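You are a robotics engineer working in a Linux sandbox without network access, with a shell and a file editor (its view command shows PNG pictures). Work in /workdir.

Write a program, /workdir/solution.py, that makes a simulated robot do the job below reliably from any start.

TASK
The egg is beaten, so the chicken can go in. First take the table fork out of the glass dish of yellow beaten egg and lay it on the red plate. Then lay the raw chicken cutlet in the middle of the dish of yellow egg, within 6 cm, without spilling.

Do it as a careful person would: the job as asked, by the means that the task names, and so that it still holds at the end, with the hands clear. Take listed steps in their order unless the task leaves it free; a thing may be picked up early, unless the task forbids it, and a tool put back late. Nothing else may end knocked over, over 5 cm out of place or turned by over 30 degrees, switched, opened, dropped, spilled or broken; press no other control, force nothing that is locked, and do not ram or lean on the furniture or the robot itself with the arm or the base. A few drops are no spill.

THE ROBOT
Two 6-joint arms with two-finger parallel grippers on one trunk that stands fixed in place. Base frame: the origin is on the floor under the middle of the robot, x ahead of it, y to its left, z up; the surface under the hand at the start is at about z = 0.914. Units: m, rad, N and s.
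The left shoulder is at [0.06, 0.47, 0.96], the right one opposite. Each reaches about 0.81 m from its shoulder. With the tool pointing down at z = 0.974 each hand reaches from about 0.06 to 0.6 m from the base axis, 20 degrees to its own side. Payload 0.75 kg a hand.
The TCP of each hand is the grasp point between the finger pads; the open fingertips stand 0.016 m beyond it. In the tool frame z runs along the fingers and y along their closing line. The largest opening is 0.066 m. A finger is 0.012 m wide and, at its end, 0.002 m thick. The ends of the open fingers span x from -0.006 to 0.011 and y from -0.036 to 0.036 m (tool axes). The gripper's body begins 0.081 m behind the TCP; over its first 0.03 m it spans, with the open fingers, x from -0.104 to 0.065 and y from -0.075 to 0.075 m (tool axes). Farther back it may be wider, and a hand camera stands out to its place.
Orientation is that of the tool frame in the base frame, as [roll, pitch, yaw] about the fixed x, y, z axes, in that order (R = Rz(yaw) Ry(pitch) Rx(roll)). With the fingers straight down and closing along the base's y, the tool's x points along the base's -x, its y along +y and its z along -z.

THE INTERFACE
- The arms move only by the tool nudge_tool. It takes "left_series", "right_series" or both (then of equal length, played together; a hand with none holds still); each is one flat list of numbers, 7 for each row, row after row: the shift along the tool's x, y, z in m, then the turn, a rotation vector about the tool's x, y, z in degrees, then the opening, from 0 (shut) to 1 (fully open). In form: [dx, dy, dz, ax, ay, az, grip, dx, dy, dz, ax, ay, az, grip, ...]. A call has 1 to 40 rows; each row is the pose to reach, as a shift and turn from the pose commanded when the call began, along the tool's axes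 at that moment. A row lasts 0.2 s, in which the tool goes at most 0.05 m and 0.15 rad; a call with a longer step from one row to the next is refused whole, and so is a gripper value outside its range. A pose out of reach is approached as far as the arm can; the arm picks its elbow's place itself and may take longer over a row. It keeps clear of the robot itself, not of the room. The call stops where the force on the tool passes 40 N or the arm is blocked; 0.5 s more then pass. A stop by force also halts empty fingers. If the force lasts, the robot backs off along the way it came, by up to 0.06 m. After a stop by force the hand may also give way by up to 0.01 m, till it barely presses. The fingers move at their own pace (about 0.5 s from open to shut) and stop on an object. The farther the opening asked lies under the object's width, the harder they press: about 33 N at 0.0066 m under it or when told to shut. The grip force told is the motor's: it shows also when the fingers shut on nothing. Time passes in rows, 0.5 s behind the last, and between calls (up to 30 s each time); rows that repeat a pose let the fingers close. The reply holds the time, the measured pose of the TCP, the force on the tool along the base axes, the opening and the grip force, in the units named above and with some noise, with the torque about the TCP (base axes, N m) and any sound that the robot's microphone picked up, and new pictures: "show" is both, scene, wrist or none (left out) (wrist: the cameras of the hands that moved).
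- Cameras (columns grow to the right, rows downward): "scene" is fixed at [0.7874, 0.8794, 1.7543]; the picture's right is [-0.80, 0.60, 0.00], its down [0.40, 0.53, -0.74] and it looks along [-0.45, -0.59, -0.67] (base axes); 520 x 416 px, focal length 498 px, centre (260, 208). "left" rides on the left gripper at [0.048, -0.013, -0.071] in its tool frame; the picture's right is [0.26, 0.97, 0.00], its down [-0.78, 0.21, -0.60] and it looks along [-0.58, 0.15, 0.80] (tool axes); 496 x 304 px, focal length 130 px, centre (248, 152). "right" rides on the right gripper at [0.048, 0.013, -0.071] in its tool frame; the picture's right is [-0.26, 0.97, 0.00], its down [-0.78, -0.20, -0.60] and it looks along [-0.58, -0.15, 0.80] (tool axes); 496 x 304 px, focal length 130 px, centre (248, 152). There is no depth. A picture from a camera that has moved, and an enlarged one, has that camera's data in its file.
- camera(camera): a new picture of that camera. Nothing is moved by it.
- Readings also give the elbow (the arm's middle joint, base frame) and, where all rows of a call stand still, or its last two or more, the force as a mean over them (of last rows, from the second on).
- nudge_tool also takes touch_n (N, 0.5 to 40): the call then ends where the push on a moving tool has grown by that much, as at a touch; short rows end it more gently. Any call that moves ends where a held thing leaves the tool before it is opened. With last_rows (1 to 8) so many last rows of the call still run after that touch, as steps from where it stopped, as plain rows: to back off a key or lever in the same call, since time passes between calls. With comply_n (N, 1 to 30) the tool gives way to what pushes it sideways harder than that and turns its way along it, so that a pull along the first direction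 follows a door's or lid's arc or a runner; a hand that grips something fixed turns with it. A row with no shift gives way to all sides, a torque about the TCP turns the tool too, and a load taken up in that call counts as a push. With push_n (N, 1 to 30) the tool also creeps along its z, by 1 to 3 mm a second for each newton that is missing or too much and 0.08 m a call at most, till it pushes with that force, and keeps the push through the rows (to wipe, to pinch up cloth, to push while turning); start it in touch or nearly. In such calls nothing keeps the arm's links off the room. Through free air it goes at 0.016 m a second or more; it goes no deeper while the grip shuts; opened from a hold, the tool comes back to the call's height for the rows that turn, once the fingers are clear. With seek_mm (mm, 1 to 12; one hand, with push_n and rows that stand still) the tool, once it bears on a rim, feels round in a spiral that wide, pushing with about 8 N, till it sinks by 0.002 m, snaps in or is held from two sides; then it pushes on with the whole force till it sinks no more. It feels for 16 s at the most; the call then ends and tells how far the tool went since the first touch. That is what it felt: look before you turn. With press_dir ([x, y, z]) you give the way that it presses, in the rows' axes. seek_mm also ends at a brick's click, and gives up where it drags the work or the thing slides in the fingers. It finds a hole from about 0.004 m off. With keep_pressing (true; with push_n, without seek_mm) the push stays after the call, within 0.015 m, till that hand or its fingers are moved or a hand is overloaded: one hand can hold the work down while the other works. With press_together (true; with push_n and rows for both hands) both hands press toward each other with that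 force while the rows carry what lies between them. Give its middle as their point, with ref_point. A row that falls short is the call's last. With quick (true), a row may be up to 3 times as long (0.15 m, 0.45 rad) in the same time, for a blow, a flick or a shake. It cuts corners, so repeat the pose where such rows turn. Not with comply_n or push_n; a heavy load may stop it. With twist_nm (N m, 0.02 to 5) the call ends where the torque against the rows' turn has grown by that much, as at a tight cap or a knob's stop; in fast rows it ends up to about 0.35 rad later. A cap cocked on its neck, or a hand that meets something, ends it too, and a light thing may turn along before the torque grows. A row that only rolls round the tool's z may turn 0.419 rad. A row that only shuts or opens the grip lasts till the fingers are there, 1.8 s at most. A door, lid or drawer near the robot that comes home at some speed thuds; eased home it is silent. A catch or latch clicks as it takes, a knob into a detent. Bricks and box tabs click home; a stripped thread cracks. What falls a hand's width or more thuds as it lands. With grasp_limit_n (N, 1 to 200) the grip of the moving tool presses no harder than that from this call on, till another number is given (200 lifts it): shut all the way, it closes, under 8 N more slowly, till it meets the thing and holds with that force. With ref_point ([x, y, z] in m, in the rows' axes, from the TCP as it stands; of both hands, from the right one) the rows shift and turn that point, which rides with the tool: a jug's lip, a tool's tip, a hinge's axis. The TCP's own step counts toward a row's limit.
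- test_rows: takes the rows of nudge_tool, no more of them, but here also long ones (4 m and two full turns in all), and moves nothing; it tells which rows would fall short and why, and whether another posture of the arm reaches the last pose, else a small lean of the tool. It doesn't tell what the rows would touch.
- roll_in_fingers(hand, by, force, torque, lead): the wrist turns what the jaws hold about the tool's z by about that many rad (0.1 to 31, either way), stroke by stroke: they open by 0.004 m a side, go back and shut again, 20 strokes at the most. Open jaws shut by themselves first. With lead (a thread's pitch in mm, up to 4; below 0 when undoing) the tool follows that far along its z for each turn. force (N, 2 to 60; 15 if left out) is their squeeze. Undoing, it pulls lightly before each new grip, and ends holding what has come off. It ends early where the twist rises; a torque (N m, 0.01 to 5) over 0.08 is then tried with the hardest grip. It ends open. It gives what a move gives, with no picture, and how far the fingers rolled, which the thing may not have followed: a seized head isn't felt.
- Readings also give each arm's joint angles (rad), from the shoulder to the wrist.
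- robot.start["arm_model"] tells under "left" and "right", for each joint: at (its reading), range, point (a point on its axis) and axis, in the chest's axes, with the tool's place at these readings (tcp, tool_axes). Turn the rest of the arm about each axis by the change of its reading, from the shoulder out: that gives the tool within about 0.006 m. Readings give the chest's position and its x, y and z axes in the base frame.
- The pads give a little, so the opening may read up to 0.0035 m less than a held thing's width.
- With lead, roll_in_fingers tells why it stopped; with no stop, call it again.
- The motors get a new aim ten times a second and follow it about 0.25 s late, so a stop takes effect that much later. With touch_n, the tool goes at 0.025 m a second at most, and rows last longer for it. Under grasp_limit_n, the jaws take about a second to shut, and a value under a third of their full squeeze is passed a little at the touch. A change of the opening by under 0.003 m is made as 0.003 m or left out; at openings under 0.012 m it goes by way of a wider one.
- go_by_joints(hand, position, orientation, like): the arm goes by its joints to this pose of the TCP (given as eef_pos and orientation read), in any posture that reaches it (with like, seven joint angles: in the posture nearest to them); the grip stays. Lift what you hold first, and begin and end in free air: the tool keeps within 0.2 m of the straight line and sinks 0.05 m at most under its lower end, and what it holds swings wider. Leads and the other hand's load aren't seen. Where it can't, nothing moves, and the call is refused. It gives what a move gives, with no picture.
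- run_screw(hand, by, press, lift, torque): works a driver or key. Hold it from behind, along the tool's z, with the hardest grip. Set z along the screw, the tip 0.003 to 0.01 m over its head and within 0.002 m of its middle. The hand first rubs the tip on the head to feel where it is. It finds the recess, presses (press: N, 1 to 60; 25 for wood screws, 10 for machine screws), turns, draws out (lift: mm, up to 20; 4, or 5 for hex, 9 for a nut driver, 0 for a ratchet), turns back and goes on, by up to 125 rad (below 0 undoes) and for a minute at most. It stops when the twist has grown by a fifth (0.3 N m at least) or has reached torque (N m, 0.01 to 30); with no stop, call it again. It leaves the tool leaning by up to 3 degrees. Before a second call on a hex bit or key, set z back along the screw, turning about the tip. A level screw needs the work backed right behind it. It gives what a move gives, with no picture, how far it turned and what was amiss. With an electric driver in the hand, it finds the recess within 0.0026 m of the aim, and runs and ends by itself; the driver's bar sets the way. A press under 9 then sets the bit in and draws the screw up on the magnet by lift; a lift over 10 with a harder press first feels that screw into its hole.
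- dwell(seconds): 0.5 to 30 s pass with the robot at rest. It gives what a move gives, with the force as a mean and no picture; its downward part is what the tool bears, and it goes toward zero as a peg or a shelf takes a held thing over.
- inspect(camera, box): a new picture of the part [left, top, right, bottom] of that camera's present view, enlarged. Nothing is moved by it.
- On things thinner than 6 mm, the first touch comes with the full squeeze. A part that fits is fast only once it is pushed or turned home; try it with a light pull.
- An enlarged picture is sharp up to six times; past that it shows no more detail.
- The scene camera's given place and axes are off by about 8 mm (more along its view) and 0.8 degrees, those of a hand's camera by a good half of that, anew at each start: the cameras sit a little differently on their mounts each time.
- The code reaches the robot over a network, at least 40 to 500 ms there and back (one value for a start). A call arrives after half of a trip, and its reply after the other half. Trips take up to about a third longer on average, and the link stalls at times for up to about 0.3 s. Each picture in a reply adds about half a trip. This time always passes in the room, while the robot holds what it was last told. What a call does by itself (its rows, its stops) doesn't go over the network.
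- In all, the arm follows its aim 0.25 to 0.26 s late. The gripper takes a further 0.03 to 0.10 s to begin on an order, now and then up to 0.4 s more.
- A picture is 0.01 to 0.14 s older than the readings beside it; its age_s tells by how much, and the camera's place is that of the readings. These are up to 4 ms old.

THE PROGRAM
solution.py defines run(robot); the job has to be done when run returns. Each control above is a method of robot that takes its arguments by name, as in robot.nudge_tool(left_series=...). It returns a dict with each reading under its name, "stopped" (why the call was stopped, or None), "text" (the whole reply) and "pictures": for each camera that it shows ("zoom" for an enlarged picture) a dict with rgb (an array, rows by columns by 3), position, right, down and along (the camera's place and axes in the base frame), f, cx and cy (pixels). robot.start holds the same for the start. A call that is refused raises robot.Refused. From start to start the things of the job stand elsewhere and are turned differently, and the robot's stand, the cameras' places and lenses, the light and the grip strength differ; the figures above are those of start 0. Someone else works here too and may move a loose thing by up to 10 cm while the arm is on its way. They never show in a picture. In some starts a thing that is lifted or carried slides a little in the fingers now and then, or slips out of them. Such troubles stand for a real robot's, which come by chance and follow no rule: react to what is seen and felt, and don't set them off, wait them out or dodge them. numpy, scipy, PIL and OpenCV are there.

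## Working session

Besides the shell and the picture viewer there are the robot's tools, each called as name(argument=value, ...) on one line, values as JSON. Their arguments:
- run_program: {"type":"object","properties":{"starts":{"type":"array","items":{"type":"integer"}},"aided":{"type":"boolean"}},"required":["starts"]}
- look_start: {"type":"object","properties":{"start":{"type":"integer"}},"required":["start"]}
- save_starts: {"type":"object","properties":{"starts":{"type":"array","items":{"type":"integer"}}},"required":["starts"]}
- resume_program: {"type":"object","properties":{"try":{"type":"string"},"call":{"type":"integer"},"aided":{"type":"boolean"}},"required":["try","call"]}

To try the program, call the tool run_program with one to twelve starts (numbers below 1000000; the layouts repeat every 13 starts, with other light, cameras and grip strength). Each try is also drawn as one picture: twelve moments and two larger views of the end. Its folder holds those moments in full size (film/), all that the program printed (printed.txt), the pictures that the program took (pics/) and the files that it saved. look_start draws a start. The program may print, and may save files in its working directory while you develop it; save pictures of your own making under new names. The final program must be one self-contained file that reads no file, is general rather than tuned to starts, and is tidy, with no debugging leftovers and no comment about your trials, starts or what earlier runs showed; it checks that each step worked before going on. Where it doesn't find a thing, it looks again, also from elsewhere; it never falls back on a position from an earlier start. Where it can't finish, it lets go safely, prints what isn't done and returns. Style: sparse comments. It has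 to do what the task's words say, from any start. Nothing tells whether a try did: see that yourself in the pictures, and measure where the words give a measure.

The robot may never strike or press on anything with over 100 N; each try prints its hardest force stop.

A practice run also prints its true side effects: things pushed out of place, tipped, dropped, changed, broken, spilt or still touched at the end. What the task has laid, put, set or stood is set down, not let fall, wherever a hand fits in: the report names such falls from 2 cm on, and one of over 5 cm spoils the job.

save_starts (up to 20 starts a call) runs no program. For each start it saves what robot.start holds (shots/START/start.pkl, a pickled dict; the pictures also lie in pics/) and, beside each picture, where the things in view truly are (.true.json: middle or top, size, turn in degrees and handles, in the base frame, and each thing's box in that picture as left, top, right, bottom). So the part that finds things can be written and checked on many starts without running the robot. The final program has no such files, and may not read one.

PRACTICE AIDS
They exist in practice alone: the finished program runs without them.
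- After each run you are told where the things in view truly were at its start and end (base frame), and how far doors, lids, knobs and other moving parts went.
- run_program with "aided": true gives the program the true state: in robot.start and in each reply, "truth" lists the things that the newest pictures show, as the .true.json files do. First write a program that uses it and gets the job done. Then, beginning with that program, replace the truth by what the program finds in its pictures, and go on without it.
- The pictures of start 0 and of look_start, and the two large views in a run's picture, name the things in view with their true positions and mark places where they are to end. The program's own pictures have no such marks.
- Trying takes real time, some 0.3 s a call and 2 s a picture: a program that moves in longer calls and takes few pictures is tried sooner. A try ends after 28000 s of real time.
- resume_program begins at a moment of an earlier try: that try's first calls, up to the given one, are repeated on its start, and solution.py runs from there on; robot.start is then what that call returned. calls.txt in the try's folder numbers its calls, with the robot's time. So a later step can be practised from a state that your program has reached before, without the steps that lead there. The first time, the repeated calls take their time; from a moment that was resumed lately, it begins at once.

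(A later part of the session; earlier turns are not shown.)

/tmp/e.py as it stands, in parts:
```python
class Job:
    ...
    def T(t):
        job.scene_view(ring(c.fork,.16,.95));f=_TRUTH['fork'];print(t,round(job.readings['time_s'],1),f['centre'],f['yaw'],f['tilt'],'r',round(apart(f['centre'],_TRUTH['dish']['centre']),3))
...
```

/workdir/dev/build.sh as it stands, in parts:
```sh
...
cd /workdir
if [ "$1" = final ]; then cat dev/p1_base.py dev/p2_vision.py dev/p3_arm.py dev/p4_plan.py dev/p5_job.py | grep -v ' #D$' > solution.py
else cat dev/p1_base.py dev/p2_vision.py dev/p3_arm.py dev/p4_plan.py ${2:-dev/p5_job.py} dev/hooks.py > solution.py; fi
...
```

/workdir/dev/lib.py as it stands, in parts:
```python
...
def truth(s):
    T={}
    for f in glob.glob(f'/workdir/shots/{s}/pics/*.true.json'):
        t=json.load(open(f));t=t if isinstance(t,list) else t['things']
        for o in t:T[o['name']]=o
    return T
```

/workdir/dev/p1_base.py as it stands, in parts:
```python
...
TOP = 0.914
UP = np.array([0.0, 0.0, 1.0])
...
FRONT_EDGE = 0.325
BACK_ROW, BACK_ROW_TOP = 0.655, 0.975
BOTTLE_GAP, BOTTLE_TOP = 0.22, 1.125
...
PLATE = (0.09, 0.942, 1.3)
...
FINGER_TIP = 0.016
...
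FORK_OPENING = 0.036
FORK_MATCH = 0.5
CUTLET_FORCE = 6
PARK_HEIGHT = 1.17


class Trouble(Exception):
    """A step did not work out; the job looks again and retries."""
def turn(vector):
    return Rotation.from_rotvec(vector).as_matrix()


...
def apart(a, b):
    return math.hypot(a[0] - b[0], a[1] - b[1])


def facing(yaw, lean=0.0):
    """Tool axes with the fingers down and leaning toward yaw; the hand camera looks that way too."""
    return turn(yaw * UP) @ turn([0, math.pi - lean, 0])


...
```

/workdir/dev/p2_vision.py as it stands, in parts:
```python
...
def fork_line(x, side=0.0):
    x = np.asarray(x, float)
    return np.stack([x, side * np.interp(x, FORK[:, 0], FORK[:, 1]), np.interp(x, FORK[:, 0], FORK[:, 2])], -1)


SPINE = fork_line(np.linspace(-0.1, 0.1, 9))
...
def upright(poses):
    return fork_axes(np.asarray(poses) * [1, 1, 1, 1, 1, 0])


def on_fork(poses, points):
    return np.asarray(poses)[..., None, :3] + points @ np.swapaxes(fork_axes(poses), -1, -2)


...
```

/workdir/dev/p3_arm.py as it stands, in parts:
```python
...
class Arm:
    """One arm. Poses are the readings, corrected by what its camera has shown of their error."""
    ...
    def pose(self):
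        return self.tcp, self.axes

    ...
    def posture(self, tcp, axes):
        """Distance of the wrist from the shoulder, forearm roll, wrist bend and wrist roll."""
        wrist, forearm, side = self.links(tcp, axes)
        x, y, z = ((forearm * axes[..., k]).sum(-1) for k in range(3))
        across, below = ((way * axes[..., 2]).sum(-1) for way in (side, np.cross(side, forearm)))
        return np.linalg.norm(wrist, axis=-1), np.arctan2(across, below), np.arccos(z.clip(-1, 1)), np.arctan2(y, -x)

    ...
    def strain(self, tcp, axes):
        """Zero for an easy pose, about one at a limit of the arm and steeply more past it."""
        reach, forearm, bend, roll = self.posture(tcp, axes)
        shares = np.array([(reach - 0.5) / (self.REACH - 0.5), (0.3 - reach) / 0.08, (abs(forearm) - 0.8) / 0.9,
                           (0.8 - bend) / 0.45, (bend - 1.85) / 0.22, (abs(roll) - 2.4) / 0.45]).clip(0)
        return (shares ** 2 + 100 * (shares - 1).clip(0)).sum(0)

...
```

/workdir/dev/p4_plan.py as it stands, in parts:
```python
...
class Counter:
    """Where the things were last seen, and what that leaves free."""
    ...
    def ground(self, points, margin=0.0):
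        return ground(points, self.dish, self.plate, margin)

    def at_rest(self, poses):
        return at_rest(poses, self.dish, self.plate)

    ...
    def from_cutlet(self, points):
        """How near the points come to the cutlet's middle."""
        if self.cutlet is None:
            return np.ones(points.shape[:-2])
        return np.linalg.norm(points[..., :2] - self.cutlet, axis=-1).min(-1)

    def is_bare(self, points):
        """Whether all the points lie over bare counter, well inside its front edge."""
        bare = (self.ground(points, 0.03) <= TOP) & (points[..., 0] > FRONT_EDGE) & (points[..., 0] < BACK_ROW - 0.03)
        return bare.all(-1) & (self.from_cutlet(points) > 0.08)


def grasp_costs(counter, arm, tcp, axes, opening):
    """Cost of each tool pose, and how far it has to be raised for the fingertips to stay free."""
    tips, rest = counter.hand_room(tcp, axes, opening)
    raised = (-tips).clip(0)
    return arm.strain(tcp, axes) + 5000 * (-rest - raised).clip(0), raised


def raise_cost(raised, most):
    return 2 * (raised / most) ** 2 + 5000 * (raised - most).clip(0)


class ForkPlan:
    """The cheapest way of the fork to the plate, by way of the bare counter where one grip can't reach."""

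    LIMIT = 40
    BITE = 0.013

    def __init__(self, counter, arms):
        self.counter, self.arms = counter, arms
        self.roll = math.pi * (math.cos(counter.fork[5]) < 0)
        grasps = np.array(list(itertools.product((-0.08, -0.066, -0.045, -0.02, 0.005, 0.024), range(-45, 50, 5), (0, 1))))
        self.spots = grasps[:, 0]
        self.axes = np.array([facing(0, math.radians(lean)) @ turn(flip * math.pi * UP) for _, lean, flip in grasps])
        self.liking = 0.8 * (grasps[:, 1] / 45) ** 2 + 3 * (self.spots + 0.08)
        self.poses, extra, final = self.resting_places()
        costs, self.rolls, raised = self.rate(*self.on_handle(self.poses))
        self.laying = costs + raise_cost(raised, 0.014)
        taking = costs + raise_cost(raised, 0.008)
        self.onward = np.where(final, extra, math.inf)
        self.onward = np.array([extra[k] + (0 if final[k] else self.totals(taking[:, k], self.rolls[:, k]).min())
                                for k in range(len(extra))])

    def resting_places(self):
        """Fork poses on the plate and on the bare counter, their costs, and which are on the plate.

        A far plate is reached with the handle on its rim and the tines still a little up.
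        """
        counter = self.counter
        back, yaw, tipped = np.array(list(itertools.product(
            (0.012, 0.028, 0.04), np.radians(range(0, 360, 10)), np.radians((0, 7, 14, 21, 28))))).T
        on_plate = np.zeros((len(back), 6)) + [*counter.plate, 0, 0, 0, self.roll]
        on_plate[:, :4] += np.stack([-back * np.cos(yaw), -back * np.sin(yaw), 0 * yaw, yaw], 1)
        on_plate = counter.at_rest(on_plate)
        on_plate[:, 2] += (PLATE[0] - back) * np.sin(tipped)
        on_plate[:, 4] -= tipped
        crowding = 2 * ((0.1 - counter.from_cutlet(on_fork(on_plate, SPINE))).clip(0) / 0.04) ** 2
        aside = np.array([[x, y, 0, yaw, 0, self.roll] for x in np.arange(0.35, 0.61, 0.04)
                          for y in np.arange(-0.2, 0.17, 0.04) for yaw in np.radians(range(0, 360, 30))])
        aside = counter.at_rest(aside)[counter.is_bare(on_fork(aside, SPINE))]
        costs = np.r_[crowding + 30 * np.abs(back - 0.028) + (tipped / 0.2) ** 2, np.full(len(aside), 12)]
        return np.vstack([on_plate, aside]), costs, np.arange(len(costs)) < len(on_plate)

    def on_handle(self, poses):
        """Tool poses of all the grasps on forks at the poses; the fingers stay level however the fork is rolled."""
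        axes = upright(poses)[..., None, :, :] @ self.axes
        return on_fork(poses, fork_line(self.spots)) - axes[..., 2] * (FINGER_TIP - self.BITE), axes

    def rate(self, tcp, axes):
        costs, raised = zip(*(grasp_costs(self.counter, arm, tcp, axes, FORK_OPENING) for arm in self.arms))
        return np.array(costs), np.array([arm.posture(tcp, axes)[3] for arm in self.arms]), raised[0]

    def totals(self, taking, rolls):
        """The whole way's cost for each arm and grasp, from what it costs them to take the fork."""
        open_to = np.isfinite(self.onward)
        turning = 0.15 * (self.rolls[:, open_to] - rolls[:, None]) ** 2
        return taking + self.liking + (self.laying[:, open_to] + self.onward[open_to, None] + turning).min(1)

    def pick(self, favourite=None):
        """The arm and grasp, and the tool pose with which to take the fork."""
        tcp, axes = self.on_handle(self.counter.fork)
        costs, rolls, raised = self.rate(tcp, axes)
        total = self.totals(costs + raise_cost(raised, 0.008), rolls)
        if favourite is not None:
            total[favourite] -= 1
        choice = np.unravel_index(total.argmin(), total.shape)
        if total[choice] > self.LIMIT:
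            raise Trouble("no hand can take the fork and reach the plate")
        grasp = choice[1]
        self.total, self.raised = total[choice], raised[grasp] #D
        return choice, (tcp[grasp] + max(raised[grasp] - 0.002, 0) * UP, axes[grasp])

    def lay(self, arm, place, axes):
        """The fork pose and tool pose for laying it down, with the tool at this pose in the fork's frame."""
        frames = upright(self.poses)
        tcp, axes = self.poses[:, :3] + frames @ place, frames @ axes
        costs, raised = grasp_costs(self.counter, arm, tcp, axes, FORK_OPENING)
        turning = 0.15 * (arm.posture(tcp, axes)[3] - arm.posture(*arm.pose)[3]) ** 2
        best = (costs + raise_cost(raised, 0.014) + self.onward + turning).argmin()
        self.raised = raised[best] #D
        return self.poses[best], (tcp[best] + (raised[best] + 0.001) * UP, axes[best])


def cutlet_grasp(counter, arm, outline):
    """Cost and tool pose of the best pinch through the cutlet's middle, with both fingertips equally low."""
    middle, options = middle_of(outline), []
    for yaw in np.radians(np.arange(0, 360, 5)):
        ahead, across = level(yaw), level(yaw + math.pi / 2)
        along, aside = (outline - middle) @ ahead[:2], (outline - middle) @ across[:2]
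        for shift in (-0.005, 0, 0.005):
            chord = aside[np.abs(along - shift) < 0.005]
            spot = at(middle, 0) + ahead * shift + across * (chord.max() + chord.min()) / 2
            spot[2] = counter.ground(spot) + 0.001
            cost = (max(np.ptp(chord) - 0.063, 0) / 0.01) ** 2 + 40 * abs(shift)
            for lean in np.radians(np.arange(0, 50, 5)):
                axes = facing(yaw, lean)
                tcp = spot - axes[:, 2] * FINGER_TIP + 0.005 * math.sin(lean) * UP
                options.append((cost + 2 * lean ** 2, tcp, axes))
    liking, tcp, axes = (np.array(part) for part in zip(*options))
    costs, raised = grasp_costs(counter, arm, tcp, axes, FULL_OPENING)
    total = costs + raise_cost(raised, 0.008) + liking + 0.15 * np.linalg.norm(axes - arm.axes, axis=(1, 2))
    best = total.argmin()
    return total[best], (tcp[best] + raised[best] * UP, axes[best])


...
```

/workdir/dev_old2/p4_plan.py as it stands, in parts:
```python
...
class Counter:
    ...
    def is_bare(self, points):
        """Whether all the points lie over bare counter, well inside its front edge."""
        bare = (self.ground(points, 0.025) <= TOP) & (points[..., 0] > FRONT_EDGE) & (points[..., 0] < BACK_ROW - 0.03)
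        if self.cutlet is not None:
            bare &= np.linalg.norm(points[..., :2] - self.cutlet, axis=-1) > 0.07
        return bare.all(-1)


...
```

```bash
cd /workdir/dev && cat p5_job.py hooks.py lib.py
```

```text
class Job:
    """Looks, moves and checks, step by step."""

    SWEEP = [np.array([x, y]) for y in (0.08, 0.27, -0.11, 0.46, -0.3) for x in (0.36, 0.55)]

    def __init__(self, robot):
        self.robot, self.readings = robot, dict(robot.start)
        self.scene = View(robot.start["pictures"]["scene"])
        self.scene_shift = np.zeros(3)
        self.arms = [Arm(robot, self.readings, side) for side in ("left", "right")]
        self.counter = Counter()
        self.load = {}
        self.fork_done = self.cutlet_done = self.cutlet_laid = False

    def travel(self, arm, tcp, axes, pace=0.04, within=0.012):
        for other in self.arms:
            if other is not arm:
                self.park(other)
        arm.play(find_way(self.counter, arm, (tcp, axes), pace, self.load.get(arm)))
        arm.move(tcp, axes, within=within, tries=1)

    def park(self, arm):
        home = at(arm.shoulder + [0.17, 0, 0], PARK_HEIGHT)
        if np.linalg.norm(arm.tcp - home) > 0.04:
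            above = arm.within_reach(at(arm.tcp, PARK_HEIGHT), arm.axes), arm.axes
            arm.play(arm.route(arm.pose, above, 0.048) + arm.route(above, (home, facing(0)), 0.048))

    def scene_view(self, points=None):
        if points is None:
            view = View(self.robot.camera(camera="scene")["pictures"]["scene"])
        else:
            box = zoom_box(self.scene, points - self.scene_shift)
            view = View(self.robot.inspect(camera="scene", box=box)["pictures"]["zoom"])
        view.place = view.place + self.scene_shift
        return view

    def hand_view(self, spot, radius, arm=None):
        """A view from above by the hand that gets there best."""
        arm = arm or min(self.arms, key=lambda a: apart(a.shoulder, spot) - 0.15 * (a is self.arms[0]))
        yaw = bearing(at(spot, 0) - arm.shoulder)
        tcp = arm.within_reach(at(spot, 1.14) - 0.03 * level(yaw), facing(yaw))
        for other in self.arms:
            if other is not arm:
                self.park(other)
        above = at(arm.tcp, max(arm.tcp[2], 1.08)), arm.axes
        arm.play(arm.route(arm.pose, above, 0.048) + arm.route(above, (tcp, facing(yaw)), 0.048))
        return arm.look(ring(spot, radius, 0.94))

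    def views(self, near, radius):
        """Spots with a view of each: the expected one first, then the whole counter from several places."""
        for spots in ([near], self.SWEEP):
            for arm in self.arms:
                self.park(arm)
            for spot in spots:
                yield spot, self.scene_view(ring(spot, radius, 0.95))
            for spot in spots:
                yield spot, self.hand_view(spot, radius)

    def survey(self):
        """Finds the dish and the plate, and the cutlet if it shows, from afar."""
        for arm in self.arms:
            self.park(arm)
        view, found = self.scene_view(), {}
        others = self.views(WORK_AREA.mean(0), 0.3)
        while True:
            for name, colour, disc in (("dish", view.yellow, EGG), ("plate", view.red, PLATE)):
                rough = None if name in found else spot_disc(view, colour, disc)
                fit = rough is not None and fit_disc(view, colour, rough, disc, view.place, [0.002, 0.002, 0.008])
                if fit:
                    found[name] = fit[0]
            if len(found) == 2:
                break
            _, view = next(others, (None, None))
            if view is None:
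                raise Trouble("the dish of egg and the red plate were not both found")
        counter = self.counter
        counter.dish, counter.plate = found["dish"], found["plate"]
        counter.left_end = min(counter.left_end, counter.dish[1] + BOTTLE_GAP)
        outline = find_cutlet(view, WORK_AREA.mean(0), 0.5, counter.dish, counter.plate)
        if outline is not None:
            counter.cutlet = middle_of(outline)
        dbg(self, 'survey') #D

    def sight(self, arm, view, name):
        """Finds the dish or the plate in a hand's view, also where it has been moved to. None if it isn't seen."""
        colour, disc = (view.yellow, EGG) if name == "dish" else (view.red, PLATE)
        centre = arm.level_on(view, colour, getattr(self.counter, name), disc)
        if centre is None:
            rough = spot_disc(view, colour, disc)
            centre = None if rough is None else arm.level_on(view, colour, rough, disc)
        if centre is not None:
            setattr(self.counter, name, centre)
        dbg(self, f'sight {name} {centre is not None}', arm) #D
        return centre

    def get_bearings(self):
        """Learns how the left hand truly stands, and puts the scene camera's picture in line with it."""
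        self.survey()
        arm, counter = self.arms[0], self.counter
        before = counter.dish
        if self.sight(arm, self.hand_view(before, 0.17, arm), "dish") is not None:
            shift = counter.dish - before
            if np.linalg.norm(shift) < 0.035:
                self.scene_shift[:2] += shift
                counter.plate = counter.plate + shift

    def find_fork(self):
        counter = self.counter
        near = counter.dish if counter.fork is None else counter.fork[:2]
        for spot, view in self.views(near, 0.22):
            pose, match = search_fork(view, spot, 0.135, counter.dish, counter.plate)
            dbg(self, f'find_fork {pose} {match:.2f}') #D
            if match > FORK_MATCH:
                counter.fork = pose
                return
        raise Trouble("the fork was not found")

    def sight_fork(self, arm):
        """Finds the fork again from close by."""
        counter, fork = self.counter, self.counter.fork
        view = arm.look(np.vstack([on_fork(fork, fork_line([-0.11, 0.11], side)) for side in (-4, 4)]))
        for name, reach in (("dish", 0.16), ("plate", 0.1)):
            if apart(fork, getattr(counter, name)) < reach:
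                self.sight(arm, view, name)
        pose, match = search_fork(view, fork, 0.03, counter.dish, counter.plate, fork[3] + np.arange(-0.3, 0.3, 0.04))
        dbg(self, f'sight_fork {pose} {match:.2f}', arm) #D
        if match < FORK_MATCH:
            raise Trouble("the fork is no longer where it was")
        counter.fork = pose

    def take_fork(self):
        counter, choice, arm = self.counter, None, None
        for _ in range(5):
            plan = ForkPlan(counter, self.arms)
            choice, (tcp, axes) = plan.pick(counter.fork, choice)
            if arm is self.arms[choice[0]] and apart(arm.tcp, tcp) < 0.025 and angle_between(arm.axes, axes) < 0.2:
                break
            arm = self.arms[choice[0]]
            if not arm.levelled:
                self.sight(arm, self.hand_view(counter.plate, 0.13, arm), "plate")
            dbg(self, f'plan {arm.side} {plan.total:.1f} s {plan.places[choice[1]][0]:.3f} beta {math.degrees(math.asin(plan.axes[choice[1]][0,2])):.0f} flip {choice[1]%2}') #D
            arm.grip = 1.0
            self.travel(arm, tcp + 0.045 * UP, axes)
            self.sight_fork(arm)
        else:
            raise Trouble("the fork's place stays unsure")
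        arm.grip = (FORK_OPENING + 0.008) / FULL_OPENING
        arm.move(tcp + 0.02 * UP, axes, pace=0.015, within=0.003, tries=2)
        arm.move(tcp, axes, pace=0.008, within=0.0025, tries=2)
        arm.look(on_fork(counter.fork, fork_line([-0.11, 0.11]))) #D
        dbg(self, f'at grasp {tcp} {arm.tcp}', arm) #D
        upright = fork_axes(counter.fork * [1, 1, 1, 1, 1, 0])
        place, axes = upright.T @ (tcp - counter.fork[:3]), upright.T @ axes
        arm.set_grip(0, 200, rows=4)
        dbg(self, f'shut {arm.opening}', arm) #D
        if not 0.002 < arm.opening < 0.022:
            raise Trouble("the fingers missed the fork")
        self.load[arm] = (fork_line(np.linspace(-0.1, 0.1, 9)) - place) @ axes
        lowest = placed(*arm.pose, self.load[arm])[:, 2].min()
        arm.move(arm.tcp + max(DISH_TOP + 0.016 - lowest, 0.03) * UP, pace=0.02, within=0.01, tries=1)
        return arm, place, axes

    def lay_fork(self, arm, place, grasp):
        counter, seen = self.counter, False
        for _ in range(5):
            pose, (tcp, axes) = ForkPlan(counter, self.arms).lay(arm, place, grasp)
            if seen and apart(arm.tcp, tcp) < 0.03 and angle_between(arm.axes, axes) < 0.3:
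                break
            name = min(("dish", "plate"), key=lambda thing: apart(pose, getattr(counter, thing)))
            dbg(self, f'lay {name} {pose}') #D
            self.travel(arm, tcp + (0.065 if name == "dish" else 0.045) * UP, axes, pace=0.03)
            centre = getattr(counter, name)
            seen = self.sight(arm, arm.look(ring(centre, 0.16, 0.94)), name) is not None
            if not seen:
                self.glance(name)
                seen = True
        arm.move(tcp + 0.02 * UP, axes, pace=0.015, within=0.004, tries=1)
        arm.move(tcp, axes, pace=0.008, within=0.003, tries=1)
        self.scene_view(ring(pose, 0.13, 0.95)) #D
        dbg(self, f'at lay {tcp} {arm.tcp}', arm) #D
        if arm.opening < 0.002:
            raise Trouble("the fork has slipped out")
        counter.fork = pose
        self.release(arm, FORK_OPENING)

    def glance(self, name):
        """Finds the dish or the plate with the scene camera, past the arm."""
        view = self.scene_view()
        colour, disc = (view.yellow, EGG) if name == "dish" else (view.red, PLATE)
        rough = spot_disc(view, colour, disc)
        fit = rough is not None and fit_disc(view, colour, rough, disc, view.place, [0.002, 0.002, 0.008])
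        if fit:
            setattr(self.counter, name, fit[0])
        dbg(self, f'glance {name} {bool(fit)}') #D

    def release(self, arm, width):
        for share in (0.25, 0.6, 1.0):
            arm.set_grip(arm.opening + share * max(width - arm.opening, 0))
        self.load.pop(arm, None)
        arm.move(arm.tcp + 0.07 * UP, pace=0.02, within=0.02, tries=1)
        arm.grip = 1.0

    def recover(self):
        """Sets down what a hand still holds, opens both and draws them back."""
        for arm in self.arms:
            if arm in self.load and arm.opening > 0.002:
                points = np.vstack([self.load[arm], hand_points(arm.opening)[0]])
                drop = self.counter.headroom(placed(*arm.pose, points), 0.003)
                with contextlib.suppress(Trouble):
                    arm.move(arm.tcp - max(drop - 0.003, 0) * UP, pace=0.012, within=0.004, tries=1)
            if arm.grip < 1:
                self.release(arm, FULL_OPENING)
            self.park(arm)

    def fork_to_plate(self):
        self.find_fork()
        self.fork_done = apart(self.counter.fork, self.counter.plate) < 0.055
        if not self.fork_done:
            arm, place, axes = self.take_fork()
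            try:
                self.lay_fork(arm, place, axes)
            except Trouble:
                self.counter.fork[:2] = placed(*arm.pose, self.load.get(arm, np.zeros((1, 3)))).mean(0)[:2]
                raise

    def find_cutlet(self):
        counter = self.counter
        for spot, view in self.views(self.SWEEP[0] if counter.cutlet is None else counter.cutlet, 0.2):
            outline = find_cutlet(view, spot, 0.15, counter.dish, counter.plate)
            if outline is not None:
                counter.cutlet = middle_of(outline)
                dbg(self, 'find_cutlet') #D
                return outline
        raise Trouble("the cutlet was not found")

    def take_cutlet(self, arm, outline):
        counter, seen = self.counter, False
        for _ in range(5):
            cost, (tcp, axes) = cutlet_grasp(counter, arm, outline)
            dbg(self, f'cutlet plan {cost:.1f} {np.degrees(np.r_[split_turn(axes)])}') #D
            if cost > 30:
                raise Trouble("the cutlet is out of reach")
            if seen and apart(arm.tcp, tcp) < 0.025 and angle_between(arm.axes, axes) < 0.3:
                break
            arm.grip = 1.0
            self.travel(arm, tcp + 0.045 * UP, axes)
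            view = arm.look(ring(counter.cutlet, 0.08, TOP))
            outline, seen = find_cutlet(view, counter.cutlet, 0.06, counter.dish, counter.plate), True
            if outline is None:
                raise Trouble("the cutlet is no longer where it was")
            counter.cutlet = middle_of(outline)
            dbg(self, 'sight_cutlet', arm) #D
        else:
            raise Trouble("the cutlet's place stays unsure")
        arm.move(tcp + 0.022 * UP, axes, pace=0.015, within=0.003, tries=2)
        arm.move(tcp, axes, pace=0.006, within=0.002, tries=1)
        arm.look(ring(counter.cutlet, 0.06, TOP)) #D
        dbg(self, f'at cutlet {tcp} {arm.tcp}', arm) #D
        arm.set_grip(0, CUTLET_FORCE, rows=8)
        self.load[arm] = (ring(counter.cutlet, 0.04, counter.ground(tcp) - 0.003, 8) - arm.tcp) @ arm.axes
        arm.move(at(arm.tcp, DISH_TOP + 0.035), pace=0.012, within=0.01, tries=1)
        dbg(self, f'lifted {arm.opening}', arm) #D
        if not 0.006 < arm.opening < 0.058:
            raise Trouble("the fingers missed the cutlet")

    def lay_cutlet(self, arm):
        counter = self.counter
        yaw = bearing(at(counter.dish, 0) - arm.shoulder)
        lean = min(math.acos(-arm.axes[2, 2]), 0.35)
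        axes = facing(yaw + np.clip(wrap(split_turn(arm.axes)[0] - yaw), -1, 1), lean)
        for _ in range(4):
            before = counter.dish
            self.travel(arm, at(before, DISH_TOP + 0.04) - axes[:, 2] * FINGER_TIP, axes, pace=0.03)
            if self.sight(arm, arm.look(ring(before, 0.2, 0.93)), "dish") is None:
                self.glance("dish")
            if apart(before, counter.dish) < 0.03:
                break
        tcp = at(counter.dish, DISH_SHAPE[1][0] + 0.004 + 0.012 * lean) - axes[:, 2] * FINGER_TIP
        arm.move(tcp + 0.025 * UP, axes, pace=0.015, within=0.005, tries=1)
        arm.move(tcp, axes, pace=0.006, within=0.003, tries=1)
        self.scene_view(ring(counter.dish, 0.13, 0.95)) #D
        dbg(self, f'at egg {tcp} {arm.tcp} {arm.opening}', arm) #D
        counter.cutlet = counter.dish
        self.release(arm, FULL_OPENING)

    def cutlet_to_egg(self):
        outline, arm = self.find_cutlet(), self.arms[0]
        self.cutlet_done = apart(self.counter.cutlet, self.counter.dish) < 0.04
        if not self.cutlet_done:
            self.take_cutlet(arm, outline)
            self.lay_cutlet(arm)

    def do(self):
        """Works at the first thing not yet seen to be done, till both are."""
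        self.get_bearings()
        for _ in range(9):
            try:
                if not self.fork_done:
                    self.fork_to_plate()
                elif not self.cutlet_done:
                    self.cutlet_to_egg()
                else:
                    return
            except (Trouble, self.robot.Refused) as trouble:
                print(f"Trying again: {trouble}")
                self.recover()
                self.survey()


def run(robot):
    job = Job(robot)
    try:
        job.do()
    except (Trouble, robot.Refused) as trouble:
        print(f"Stopped: {trouble}")
    with contextlib.suppress(Trouble, robot.Refused):
        job.recover()
    if not job.fork_done:
        print("Not done: the fork is not known to lie on the red plate.")
    if not job.cutlet_done:
        print("Not done: the cutlet is not known to lie in the middle of the egg.")


# ---- development hooks ----
import pickle as _pk
np.set_printoptions(precision=4, suppress=True, linewidth=200)
_LOG = []
_TRUTH = {}
class _Spy:
    def __init__(s, r):
        s.r = r; s.start = r.start; s.Refused = r.Refused; s.n = 0; s.note(r.start)
    def note(s, d):
        t = d.get('truth')
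        if t:
            for o in (t if isinstance(t, list) else t['things']): _TRUTH[o['name'].split()[-1] if 'corn' not in o['name'] and 'crumb' not in o['name'] else 'x'] = o
    def __getattr__(s, name):
        def f(**k):
            d = getattr(s.r, name)(**k); s.n += 1; s.note(d)
            _LOG.append((s.n, name, k, {a: b for a, b in d.items() if a != 'text'}))
            if name == 'nudge_tool' and (_VERBOSE==2 or d['stopped']):
                h = 'left' if 'left_series' in k else 'right'
                print(file=open('dbg.txt','a'), *(f'  [{s.n}]', h[0], len(k[h + '_series']) // 7, d[h + '_eef_pos'], d[h + '_force'], d[h + '_opening'], d[h + '_grasp_force'], d['stopped'] or '', [l for l in d['text'].split('\n') if 'sound' in l or 'heard' in l] or ''))
            return d
        return f
_VERBOSE = False
_run = run
def run(robot):
    try: _run(_Spy(robot))
    finally: _pk.dump(_LOG, open('log.pkl', 'wb'))

def dbg(job, text, arm=None):
    c = job.counter; n = job.robot.n; out = f'[{n} {job.readings["time_s"]:.0f}s] {text}'
    def e(name, v, k=2):
        t = _TRUTH.get(name)
        if v is None: return ''
        return f' {name}' + (f'_err {((v[:k] - t["centre"][:k]) * 1000).round()}' if t else f' {v[:k].round(3)}')
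    w = text.split()[0]
    if w in ('survey',): out += e('dish', c.dish) + e('plate', c.plate) + e('cutlet', c.cutlet)
    if w in ('sight', 'glance'): name = text.split()[1]; out += e(name, getattr(c, name))
    if w == 'sight': out += f' tilt {Rotation.from_matrix(arm.tilt).as_rotvec(degrees=True).round(1)[:2]} rise {arm.rise*1000:.1f} mm {arm.mount_match:.2f}'
    if 'cutlet' in w and w != 'cutlet': out += e('cutlet', c.cutlet)
    t = _TRUTH.get('fork')
    if t and ('fork' in w or w in ('shut', 'at')): out += f' | fork {t["centre"]} {math.radians(t["yaw"]):.3f} {t["tilt"]}'
    if w == 'at': out += f' F {job.readings[arm.side + "_force"]}'
    open('dbg.txt','a').write(out+'\n')
    _LOG.append((n, 'dbg', dict(text=text, dish=c.dish, plate=c.plate, fork=None if c.fork is None else c.fork.copy(), cutlet=c.cutlet, shift=job.scene_shift.copy(), arms=[(a.tilt, a.rise, a.mount) for a in job.arms]), {}))
import sys;sys.path.insert(0,'/workdir/dev')
from u import *
import glob,time
_VERBOSE=False
for f in ('p1_base','p2_vision','p3_arm','p4_plan'): exec(compile(open(f'/workdir/dev/{f}.py').read(),f,'exec'))
def truth(s):
    T={}
    for f in glob.glob(f'/workdir/shots/{s}/pics/*.true.json'):
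        t=json.load(open(f));t=t if isinstance(t,list) else t['things']
        for o in t:T[o['name']]=o
    return T
```

```bash
cd /workdir && ls; ls shots; ls runs 2>/dev/null | head -30; cat /tmp/t.py; cat dev/u.py; cat dev/show.py; cat dev/m.py
```

```text
bench
dev
dev_old
dev_old2
pics
runs
shots
solution.py
start0
view
0
1
10
11
12
2
3
4
5
6
7
9
002_start7
003_start7
004_start7
005_start2
005_start4
005_start7
006_start4
007_start7
008_start7
009_start7
010_start0
010_start1
010_start2
010_start3
010_start4
010_start5
011_start7
exec(open('/workdir/dev/lib.py').read())
for s in (0,1,2,3,4,5,6,7,9,10,11,12):
    st=pickle.load(open(f'/workdir/shots/{s}/start.pkl','rb'));T=truth(s)
    arms=[Arm(None,dict(st),k) for k in('left','right')]
    c=Counter();c.dish=np.array(T['egg pie dish']['centre'][:2]);c.plate=np.array(T['red side plate']['centre'][:2]);c.cutlet=np.array(T['chicken cutlet']['centre'][:2]);c.left_end=c.dish[1]+BOTTLE_GAP
    f=T['table fork'];c.fork=c.at_rest([*f['centre'],math.radians(f['yaw']),0,0])[0]
    out=f'{s:2}'
    for leg in range(3):
        t0=time.time();P=ForkPlan(c,arms);ch,(tcp,ax)=P.pick();a=arms[ch[0]];r0=P.raised
        U=upright(c.fork);pl,gx=U.T@(tcp-c.fork[:3]),U.T@ax
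        a.readings[a.side+'_eef_pos']=tcp;a.readings[a.side+'_orientation']=Rotation.from_matrix(ax).as_euler('xyz')
        pose,(t2,a2)=P.lay(a,pl,gx)
        out+=f" | {a.side[0]} {P.total:.1f} s {P.spots[ch[1]]:.3f} b {math.degrees(math.asin(P.axes[ch[1]][0,2])):.0f} f{ch[1]%2} r {r0*1000:.0f} st {a.strain(tcp,ax):.1f} -> {pose[:2].round(2)} yaw {math.degrees(pose[3])%360:.0f} off {apart(pose,c.plate):.3f} pitch {math.degrees(pose[4]):.0f} r {P.raised*1000:.0f} st {a.strain(t2,a2):.1f} cut {c.from_cutlet(on_fork(pose,SPINE)):.2f}"
        c.fork=pose
        if apart(pose,c.plate)<.05: break
    print(out,f'{time.time()-t0:.1f}s')
import numpy as np, cv2, pickle, json
from scipy.spatial.transform import Rotation as Ro
from scipy.optimize import least_squares
np.set_printoptions(precision=4,suppress=True,linewidth=200)
def grid(ims,n,w=None,h=None):
    w=w or max(i.shape[1] for i in ims);h=h or max(i.shape[0] for i in ims)
    out=[]
    for im in ims:
        if im.ndim==2: im=np.dstack([im]*3)
        t=np.zeros((h,w,3),np.uint8);t[:im.shape[0],:im.shape[1]]=im[:h,:w,::-1];out.append(t)
    while len(out)%n: out.append(np.zeros((h,w,3),np.uint8))
    return np.vstack([np.hstack(out[i:i+n]) for i in range(0,len(out),n)])
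class Cam:
    def __init__(s,c):
        s.p=np.array(c['position'],float);s.R=np.array([c['right'],c['down'],c['along']]).T;s.f=c['f'];s.c=np.array([c['cx'],c['cy']]);s.rgb=c['rgb']
    def moved(s,x):
        import copy;o=copy.copy(s);o.p=s.p+x[:3];o.R=Ro.from_rotvec(x[3:6]).as_matrix()@s.R;return o
    def proj(s,P):
        q=(np.asarray(P)-s.p)@s.R;return q[...,:2]/q[...,2:]*s.f+s.c-0.5
    def ray(s,uv):
        q=(np.asarray(uv,float)+0.5-s.c)/s.f;q=np.concatenate([q,np.ones(q.shape[:-1]+(1,))],-1);return q@s.R.T
    def onz(s,uv,z):
        r=s.ray(uv);return s.p+r*((z-s.p[2])/r[...,2:])
def circ(c,r,z,n=180):
    a=np.linspace(0,2*np.pi,n,endpoint=False);return np.stack([c[0]+r*np.cos(a),c[1]+r*np.sin(a),np.full(n,z)],1)
def dots(im,uv,col):
    for u,v in uv:
        if 0<=u<im.shape[1]-1 and 0<=v<im.shape[0]-1: im[int(round(v)),int(round(u))]=col
from scipy.ndimage import map_coordinates
def yellow(rgb):
    f=rgb.astype(np.float32)+4;return (np.minimum(f[...,0],f[...,1]*1.15)-f[...,2])/f.max(-1)
def red(rgb):
    f=rgb.astype(np.float32)+4;return (f[...,0]-np.maximum(f[...,1],f[...,2]))/f.max(-1)
def edges(F,uv,n,w,thr,valid=None):
    t=np.arange(-w,w+.01,.5)
    P=uv[:,None]+t[None,:,None]*n[:,None]
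    ins=((P>=1)&(P<np.array(F.shape[::-1])-2)).all(-1)
    v=map_coordinates(F,[P[...,1],P[...,0]],order=1,mode='nearest')
    g=np.zeros_like(v);g[:,2:-2]=v[:,:-4]-v[:,4:]
    g[~ins]=0
    k=g.argmax(1).clip(1,len(t)-2);i=np.arange(len(uv))
    a,b,c=g[i,k-1],g[i,k],g[i,k+1]
    d=t[k]+.25*(a-c)/np.minimum(a-2*b+c,-1e-6)
    ok=b>thr
    Q=uv+d[:,None]*n
    if valid is not None:
        for o in (-4,0,4):
            q=Q+o*n;ok&=map_coordinates(valid.astype(np.uint8),[q[:,1],q[:,0]],order=0,mode='constant')>0
    return Q,ok
def cn(cam,c,r,z,n=180):
    uv=cam.proj(circ(c,r,z,n));t=np.roll(uv,-1,0)-np.roll(uv,1,0);nn=np.stack([t[:,1],-t[:,0]],1);nn/=np.linalg.norm(nn,axis=1)[:,None]
    o=cam.proj(circ(c,r*1.01,z,n))-uv;return uv,nn*np.sign((o*nn).sum(1))[:,None]
def scatter(x,y,title,w=260,h=200,c=None):
    im=np.full((h,w,3),255,np.uint8);mx=np.abs(x).max()*1.1;my=np.abs(y).max()*1.1
    cv2.line(im,(w//2,0),(w//2,h),(200,200,200));cv2.line(im,(0,h//2),(w,h//2),(200,200,200));cv2.rectangle(im,(0,0),(w-1,h-1),(0,0,0))
    for i,(a,b) in enumerate(zip(x,y)):
        t=i/len(x) if c is None else c[i]
        cv2.circle(im,(int(w/2+a/mx*w/2),int(h/2-b/my*h/2)),2,(int(255*t),0,int(255*(1-t))),-1)
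    cv2.putText(im,f'{title} x{mx:.3f} y{my:.2f}',(3,12),0,.4,(0,0,0));return im
import sys;sys.path.insert(0,'dev')
from u import *
import glob
r=sys.argv[1].split(':');run=glob.glob(f'runs/{int(r[0]):03d}_start{r[1] if len(r)>1 else "*"}')[0]
n=int(sys.argv[2]);sc=float(sys.argv[3]);sel=[int(a) for a in sys.argv[4:]]
L=pickle.load(open(run+'/log.pkl','rb'));ims=[]
for k,name,a,d in L:
    if sel and not(k in sel and sel[0]>0 or (sel[0]<0 and -sel[0]<=k<=(sel[1] if len(sel)>1 else 9999))): continue
    for c,p in (d.get('pictures') or {}).items():
        im=cv2.resize(p['rgb'],None,fx=sc,fy=sc,interpolation=cv2.INTER_AREA);cv2.putText(im,f"{k} {a.get('camera','')}",(3,14),0,.5,(0,255,0),1);ims.append(im)
cv2.imwrite('view/a.png',grid(ims,n))
import sys;sys.path.insert(0,'/workdir/dev')
from u import *
import glob
sel=sys.argv[3:];ims=[];sc=float(sys.argv[2])
cache={}
for s in sel:
    r,st,n=s.split(':');run=f'/workdir/runs/{int(r):03d}_start{st}'
    if run not in cache: cache={run:pickle.load(open(run+'/log.pkl','rb'))}
    for k,name,a,d in cache[run]:
        if k==int(n):
            for c,p in (d.get('pictures') or {}).items():
                im=cv2.resize(p['rgb'],None,fx=sc,fy=sc,interpolation=cv2.INTER_AREA);cv2.putText(im,s,(3,14),0,.5,(0,255,0),1);ims.append(im)
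print([i.shape for i in ims])
cv2.imwrite('/workdir/view/a.png',grid(ims,int(sys.argv[1])))
```

View /workdir/start0/pics/000_scene.png

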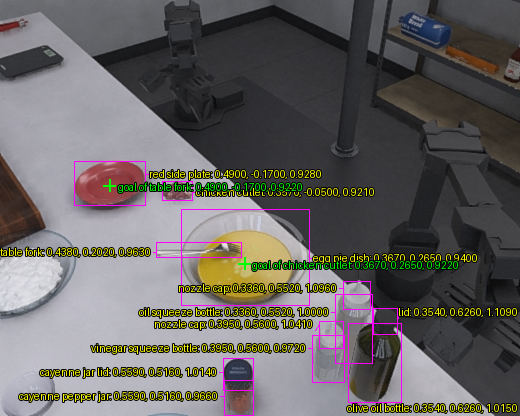

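```bash
cd /workdir && export OMP_NUM_THREADS=1 OPENBLAS_NUM_THREADS=1; cat > /tmp/l.py <<'E'
exec(open('/workdir/dev/lib.py').read())
for s in (0,1,2,3,4,5,6,7,9,10,11,12):
    st=pickle.load(open(f'/workdir/shots/{s}/start.pkl','rb'));T=truth(s)
    arms=[Arm(None,dict(st),k) for k in('left','right')]
    f=T['table fork']
    print(s,'sh',arms[0].shoulder.round(3),arms[1].shoulder.round(3),'dish',T['egg pie dish']['centre'][:2],'plate',T['red side plate']['centre'][:2],'cut',T['chicken cutlet']['centre'][:2],'fork',f['centre'],f['yaw'],f['tilt'])
print(T.keys())
E
python3 /tmp/l.py; python3 /tmp/t.py
```

```text
0 sh [0.06 0.47 0.96] [ 0.06 -0.47  0.96] dish [0.367, 0.265] plate [0.49, -0.17] cut [0.357, -0.05] fork [0.438, 0.202, 0.963] 165.0 21
1 sh [0.06 0.47 0.96] [ 0.06 -0.47  0.96] dish [0.366, 0.312] plate [0.499, 0.004] cut [0.357, 0.0] fork [0.412, 0.394, 0.963] -92.0 21
2 sh [0.06 0.47 0.96] [ 0.06 -0.47  0.96] dish [0.353, 0.347] plate [0.496, -0.026] cut [0.357, 0.05] fork [0.399, 0.265, 0.963] 146.0 21
3 sh [0.06 0.47 0.96] [ 0.06 -0.47  0.96] dish [0.406, 0.277] plate [0.511, -0.052] cut [0.357, 0.0] fork [0.39, 0.37, 0.963] -53.0 21
4 sh [0.06 0.47 0.96] [ 0.06 -0.47  0.96] dish [0.378, 0.213] plate [0.53, -0.151] cut [0.357, 0.0] fork [0.303, 0.27, 0.963] -10.0 21
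5 sh [0.06 0.47 0.96] [ 0.06 -0.47  0.96] dish [0.444, 0.301] plate [0.523, -0.074] cut [0.407, 0.0] fork [0.524, 0.251, 0.963] 175.0 21
6 sh [0.06 0.47 0.96] [ 0.06 -0.47  0.96] dish [0.401, 0.326] plate [0.479, -0.101] cut [0.357, 0.0] fork [0.336, 0.395, 0.963] -20.0 21
7 sh [0.06 0.47 0.96] [ 0.06 -0.47  0.96] dish [0.442, 0.319] plate [0.539, -0.006] cut [0.357, 0.05] fork [0.354, 0.284, 0.963] 49.0 21
9 sh [0.06 0.47 0.96] [ 0.06 -0.47  0.96] dish [0.392, 0.206] plate [0.496, -0.171] cut [0.357, -0.05] fork [0.304, 0.172, 0.963] 48.0 21
10 sh [0.06 0.47 0.96] [ 0.06 -0.47  0.96] dish [0.438, 0.323] plate [0.555, -0.075] cut [0.407, 0.0] fork [0.53, 0.344, 0.963] -140.0 21
11 sh [0.06 0.47 0.96] [ 0.06 -0.47  0.96] dish [0.406, 0.217] plate [0.503, -0.162] cut [0.357, -0.05] fork [0.495, 0.185, 0.963] -173.0 21
12 sh [0.06 0.47 0.96] [ 0.06 -0.47  0.96] dish [0.43, 0.365] plate [0.514, -0.068] cut [0.357, 0.05] fork [0.496, 0.433, 0.963] -107.0 21
dict_keys(['table fork', 'red side plate', 'chicken cutlet', 'egg pie dish', 'nozzle cap', 'oil squeeze bottle', 'vinegar squeeze bottle'])
 0 | l 9.0 s -0.080 b 15 f0 r 0 st 1.7 -> [ 0.47 -0.14] yaw 300 off 0.040 pitch -17 r 0 st 0.9 cut 0.07 1.6s
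 1 | l 0.4 s -0.080 b 20 f0 r 0 st 0.0 -> [0.49 0.03] yaw 290 off 0.028 pitch 2 r 0 st 0.1 cut 0.14 1.5s
 2 | l 1.6 s -0.080 b 20 f1 r 0 st 0.1 -> [0.49 0.  ] yaw 280 off 0.028 pitch 2 r 0 st 0.5 cut 0.12 1.2s
 3 | l 1.7 s 0.005 b 40 f0 r 0 st 0.0 -> [ 0.5  -0.03] yaw 300 off 0.028 pitch 2 r 0 st 0.8 cut 0.11 1.4s
 4 | l 1.7 s -0.080 b 45 f0 r 0 st 0.0 -> [ 0.51 -0.13] yaw 320 off 0.028 pitch 2 r 4 st 0.7 cut 0.10 1.3s
 5 | l 8.4 s 0.024 b 35 f1 r 0 st 2.0 -> [ 0.51 -0.04] yaw 290 off 0.040 pitch -17 r 0 st 1.0 cut 0.08 1.3s
 6 | l 1.1 s -0.080 b 30 f0 r 0 st 0.0 -> [ 0.47 -0.07] yaw 280 off 0.028 pitch 2 r 0 st 0.7 cut 0.10 1.2s
 7 | l 0.8 s -0.080 b 25 f0 r 0 st 0.0 -> [0.52 0.02] yaw 310 off 0.028 pitch 2 r 0 st 0.1 cut 0.11 1.5s
 9 | l 2.7 s -0.080 b 45 f0 r 0 st 0.0 -> [ 0.49 -0.14] yaw 290 off 0.028 pitch 2 r 4 st 0.6 cut 0.10 1.3s
10 | l 4.3 s -0.080 b 15 f0 r 0 st 0.9 -> [ 0.54 -0.04] yaw 300 off 0.040 pitch -10 r 0 st 0.8 cut 0.09 1.3s
11 | l 37.3 s -0.080 b 5 f0 r 0 st 14.4 -> [ 0.48 -0.13] yaw 300 off 0.040 pitch -24 r 0 st 15.7 cut 0.08 1.4s
12 | l 1.2 s -0.080 b 25 f0 r 0 st 0.1 -> [ 0.5  -0.04] yaw 300 off 0.028 pitch 2 r 0 st 0.4 cut 0.09 1.3s
```

```bash
cd /workdir/dev && python3 - <<'E'
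import re
s=open('p4_plan.py').read()
a=s.index('class ForkPlan:');b=s.index('def cutlet_grasp')
s=s[:a]+'''class ForkPlan:
    """The cheapest way of the fork to the plate, by way of the bare counter where one grip can't reach."""

    BITE = 0.013
    SIDE_LEANS = np.radians([0, -7, 7, -13, 13])
    RELAY_COST = 12

    def __init__(self, counter, arms):
        self.counter, self.arms = counter, arms
        self.roll = math.pi * (math.cos(counter.fork[5]) < 0)
        grasps = list(itertools.product((-0.08, -0.066, -0.045, -0.02, 0.005, 0.024), range(-45, 50, 5), (0, 1)))
        self.spots, leans, _ = np.array(grasps).T
        self.axes = np.array([facing(0, math.radians(lean)) @ turn(flip * math.pi * UP) for _, lean, flip in grasps])
        self.liking = 0.8 * (leans / 45) ** 2 + 3 * (self.spots + 0.08)
        self.poses, self.onward = self.places_on_plate()
        costs, self.rolls, raised = self.rate(*self.on_handle(self.poses))
        self.laying = costs + raise_cost(raised, 0.014)
        self.relayed = False

    def places_on_plate(self):
        """Fork poses and their costs. A far plate is reached with the handle on its rim and the tines a little up."""
        counter = self.counter
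        back, yaw, tipped = np.array(list(itertools.product(
            (0.012, 0.028, 0.04), np.radians(range(0, 360, 10)), np.radians((0, 7, 14, 21, 28))))).T
        poses = np.zeros((len(back), 6)) + [*counter.plate, 0, 0, 0, self.roll]
        poses[:, :4] += np.stack([-back * np.cos(yaw), -back * np.sin(yaw), 0 * yaw, yaw], 1)
        poses = counter.at_rest(poses)
        poses[:, 2] += (PLATE[0] - back) * np.sin(tipped)
        poses[:, 4] -= tipped
        crowding = 2 * ((0.1 - counter.from_cutlet(on_fork(poses, SPINE))).clip(0) / 0.04) ** 2
        return poses, crowding + 30 * np.abs(back - 0.028) + (tipped / 0.2) ** 2

    def allow_relay(self):
        """Adds places on the bare counter, from where a second grip takes the fork on."""
        aside = np.array([[x, y, 0, yaw, 0, self.roll] for x in np.arange(0.35, 0.56, 0.025)
                          for y in np.arange(-0.15, 0.17, 0.015) for yaw in np.radians(range(0, 360, 15))])
        aside = aside[self.counter.is_bare(on_fork(aside, SPINE))]
        self.relayed = True
        if len(aside):
            aside = self.counter.at_rest(aside[::len(aside) // 600 + 1])
            costs, rolls, raised = self.rate(*self.on_handle(aside))
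            rest = self.liking + (self.laying + self.onward[:, None]).min(1, keepdims=True)
            self.onward = np.r_[self.onward, self.RELAY_COST + (costs + raise_cost(raised, 0.009) + rest).min((0, 2))]
            self.laying = np.hstack([self.laying, costs + raise_cost(raised, 0.014)])
            self.poses, self.rolls = np.vstack([self.poses, aside]), np.hstack([self.rolls, rolls])

    def on_handle(self, poses, frames=None):
        """Tool poses of all the grasps on forks at the poses; the fingers stay level however the fork is rolled."""
        axes = (upright(poses) if frames is None else frames)[..., None, :, :] @ self.axes
        return on_fork(poses, fork_line(self.spots)) - axes[..., 2] * (FINGER_TIP - self.BITE), axes

    def rate(self, tcp, axes):
        costs, raised = zip(*(grasp_costs(self.counter, arm, tcp, axes, FORK_OPENING) for arm in self.arms))
        return np.array(costs), np.array([arm.posture(tcp, axes)[3] for arm in self.arms]), raised[0]

    def pick(self, favourite=None):
        """The choice (arm first), the tool pose with which to take the fork, and that pose in the fork's frame."""
        fork = self.counter.fork
        frames = upright(fork) @ turn(np.outer(self.SIDE_LEANS, [1, 0, 0]))
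        tcp, axes = self.on_handle(fork, frames)
        costs, rolls, raised = self.rate(tcp, axes)
        leaning = ((self.SIDE_LEANS / 0.15) ** 2)[:, None] * (1 + 5000 * raised)
        turning = 0.15 * (self.rolls - rolls[:, :1]) ** 2
        rest = self.liking + (self.laying + self.onward[:, None] + turning).min(1, keepdims=True)
        total = costs + raise_cost(raised, 0.009) + leaning + rest
        if favourite is not None:
            total[favourite] -= 1
        choice = np.unravel_index(total.argmin(), total.shape)
        if total[choice] > self.RELAY_COST + 3 and not self.relayed:
            self.allow_relay()
            return self.pick(favourite)
        if total[choice] > COST_LIMIT:
            raise Trouble("no hand can take the fork and reach the plate")
        grasp, frame = choice[1:], frames[choice[1]]
        self.total, self.raised = total[choice], raised[grasp] #D
        tcp, axes = tcp[grasp] + raised[grasp] * UP, axes[grasp]
        return choice, (tcp - min(raised[grasp], 0.002) * UP, axes), (frame.T @ (tcp - fork[:3]), frame.T @ axes)

    def lay(self, arm, hold):
        """The fork pose and tool pose for laying it down; `hold` is the tool's pose in the fork's frame."""
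        frames = upright(self.poses)
        tcp, axes = self.poses[:, :3] + frames @ hold[0], frames @ hold[1]
        costs, raised = grasp_costs(self.counter, arm, tcp, axes, FORK_OPENING)
        turning = 0.15 * (arm.posture(tcp, axes)[3] - arm.posture(*arm.pose)[3]) ** 2
        total = costs + raise_cost(raised, 0.014) + self.onward + turning
        best = total.argmin()
        if total[best] > self.RELAY_COST + 6 and not self.relayed:
            self.allow_relay()
            return self.lay(arm, hold)
        self.total, self.raised = total[best], raised[best] #D
        return self.poses[best], (tcp[best] + (raised[best] + 0.001) * UP, axes[best])


'''+s[b:]
s=s.replace('''        bare = (self.ground(points, 0.03) <= TOP) & (points[..., 0] > FRONT_EDGE) & (points[..., 0] < BACK_ROW - 0.03)
        return bare.all(-1) & (self.from_cutlet(points) > 0.08)''','''        bare = (self.ground(points, 0.025) <= TOP) & (points[..., 0] > FRONT_EDGE) & (points[..., 0] < BACK_ROW - 0.03)
        return bare.all(-1) & (self.from_cutlet(points) > 0.07)''')
open('p4_plan.py','w').write(s)
s=open('p1_base.py').read()
s=s.replace('FORK_MATCH = 0.5','FORK_MATCH = 0.18').replace('PARK_HEIGHT = 1.17\n','PARK_HEIGHT = 1.17\nCOST_LIMIT = 40\n')
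open('p1_base.py','w').write(s)
E
cat > /tmp/t.py <<'E'
exec(open('/workdir/dev/lib.py').read())
def plan(c,arms):
    out='';tot=None
    for leg in range(3):
        t0=time.time();P=ForkPlan(c,arms);ch,(tcp,ax),hold=P.pick();a=arms[ch[0]];r0=P.raised;t=P.total;tot=tot or t
        a.readings[a.side+'_eef_pos']=tcp;a.readings[a.side+'_orientation']=Rotation.from_matrix(ax).as_euler('xyz')
        pose,(t2,a2)=P.lay(a,hold)
        out+=f" | {a.side[0]} {t:.1f} s {P.spots[ch[2]]:.3f} b {math.degrees(math.asin(P.axes[ch[2]][0,2])):.0f} f{ch[2]%2} side {math.degrees(P.SIDE_LEANS[ch[1]]):.0f} r {r0*1000:.0f} st {a.strain(tcp,ax):.1f} -> {pose[:2].round(2)} yaw {math.degrees(pose[3])%360:.0f} off {apart(pose,c.plate):.3f} pitch {math.degrees(pose[4]):.0f} r {P.raised*1000:.0f} st {a.strain(t2,a2):.1f} cut {c.from_cutlet(on_fork(pose,SPINE)):.2f} {time.time()-t0:.1f}s"
        c.fork=pose
        if apart(pose,c.plate)<.05: break
    return tot,out
def setup(s):
    st=pickle.load(open(f'/workdir/shots/{s}/start.pkl','rb'));T=truth(s)
    arms=[Arm(None,dict(st),k) for k in('left','right')]
    c=Counter();c.dish=np.array(T['egg pie dish']['centre'][:2]);c.plate=np.array(T['red side plate']['centre'][:2]);c.cutlet=np.array(T['chicken cutlet']['centre'][:2]);c.left_end=c.dish[1]+BOTTLE_GAP
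    f=T['table fork'];c.fork=c.at_rest([*f['centre'],math.radians(f['yaw']),0,0])[0]
    return c,arms
if __name__=='__main__':
  for s in (0,1,2,3,4,5,6,7,9,10,11,12):
    print(s,plan(*setup(s))[1])
E
export OMP_NUM_THREADS=1 OPENBLAS_NUM_THREADS=1; python3 /tmp/t.py
```

```text
0  | l 9.0 s -0.080 b 15 f0 side 0 r 0 st 1.7 -> [ 0.47 -0.14] yaw 300 off 0.040 pitch -17 r 0 st 0.9 cut 0.07 1.2s
1  | l 0.4 s -0.080 b 20 f0 side 0 r 0 st 0.0 -> [0.49 0.03] yaw 290 off 0.028 pitch 2 r 0 st 0.1 cut 0.14 0.9s
2  | l 1.6 s -0.080 b 20 f1 side 0 r 0 st 0.1 -> [0.49 0.  ] yaw 280 off 0.028 pitch 2 r 0 st 0.5 cut 0.12 1.1s
3  | l 1.7 s 0.005 b 40 f0 side 0 r 0 st 0.0 -> [ 0.5  -0.03] yaw 300 off 0.028 pitch 2 r 0 st 0.8 cut 0.11 0.9s
4  | l 1.7 s -0.080 b 45 f0 side 0 r 0 st 0.0 -> [ 0.51 -0.13] yaw 320 off 0.028 pitch 2 r 4 st 0.7 cut 0.10 1.1s
5  | l 7.7 s 0.005 b 30 f1 side 7 r 0 st 1.0 -> [ 0.51 -0.05] yaw 290 off 0.028 pitch -19 r 0 st 1.0 cut 0.08 0.9s
6  | l 1.1 s -0.080 b 30 f0 side 0 r 0 st 0.0 -> [ 0.47 -0.07] yaw 280 off 0.028 pitch 2 r 0 st 0.7 cut 0.10 0.9s
7  | l 0.8 s -0.080 b 25 f0 side 0 r 0 st 0.0 -> [0.52 0.02] yaw 310 off 0.028 pitch 2 r 0 st 0.1 cut 0.11 1.0s
9  | l 2.7 s -0.080 b 45 f0 side 0 r 0 st 0.0 -> [ 0.49 -0.14] yaw 290 off 0.028 pitch 2 r 4 st 0.6 cut 0.10 0.9s
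10  | l 3.9 s -0.080 b 20 f0 side 7 r 0 st 0.8 -> [ 0.54 -0.04] yaw 300 off 0.040 pitch -3 r 0 st 0.9 cut 0.09 0.9s
11  | l 11.9 s -0.080 b 10 f0 side 13 r 0 st 1.2 -> [ 0.48 -0.13] yaw 300 off 0.040 pitch -24 r 0 st 0.8 cut 0.08 0.9s
12  | l 1.2 s -0.080 b 25 f0 side 0 r 0 st 0.1 -> [ 0.5  -0.04] yaw 300 off 0.028 pitch 2 r 0 st 0.4 cut 0.09 0.9s
```

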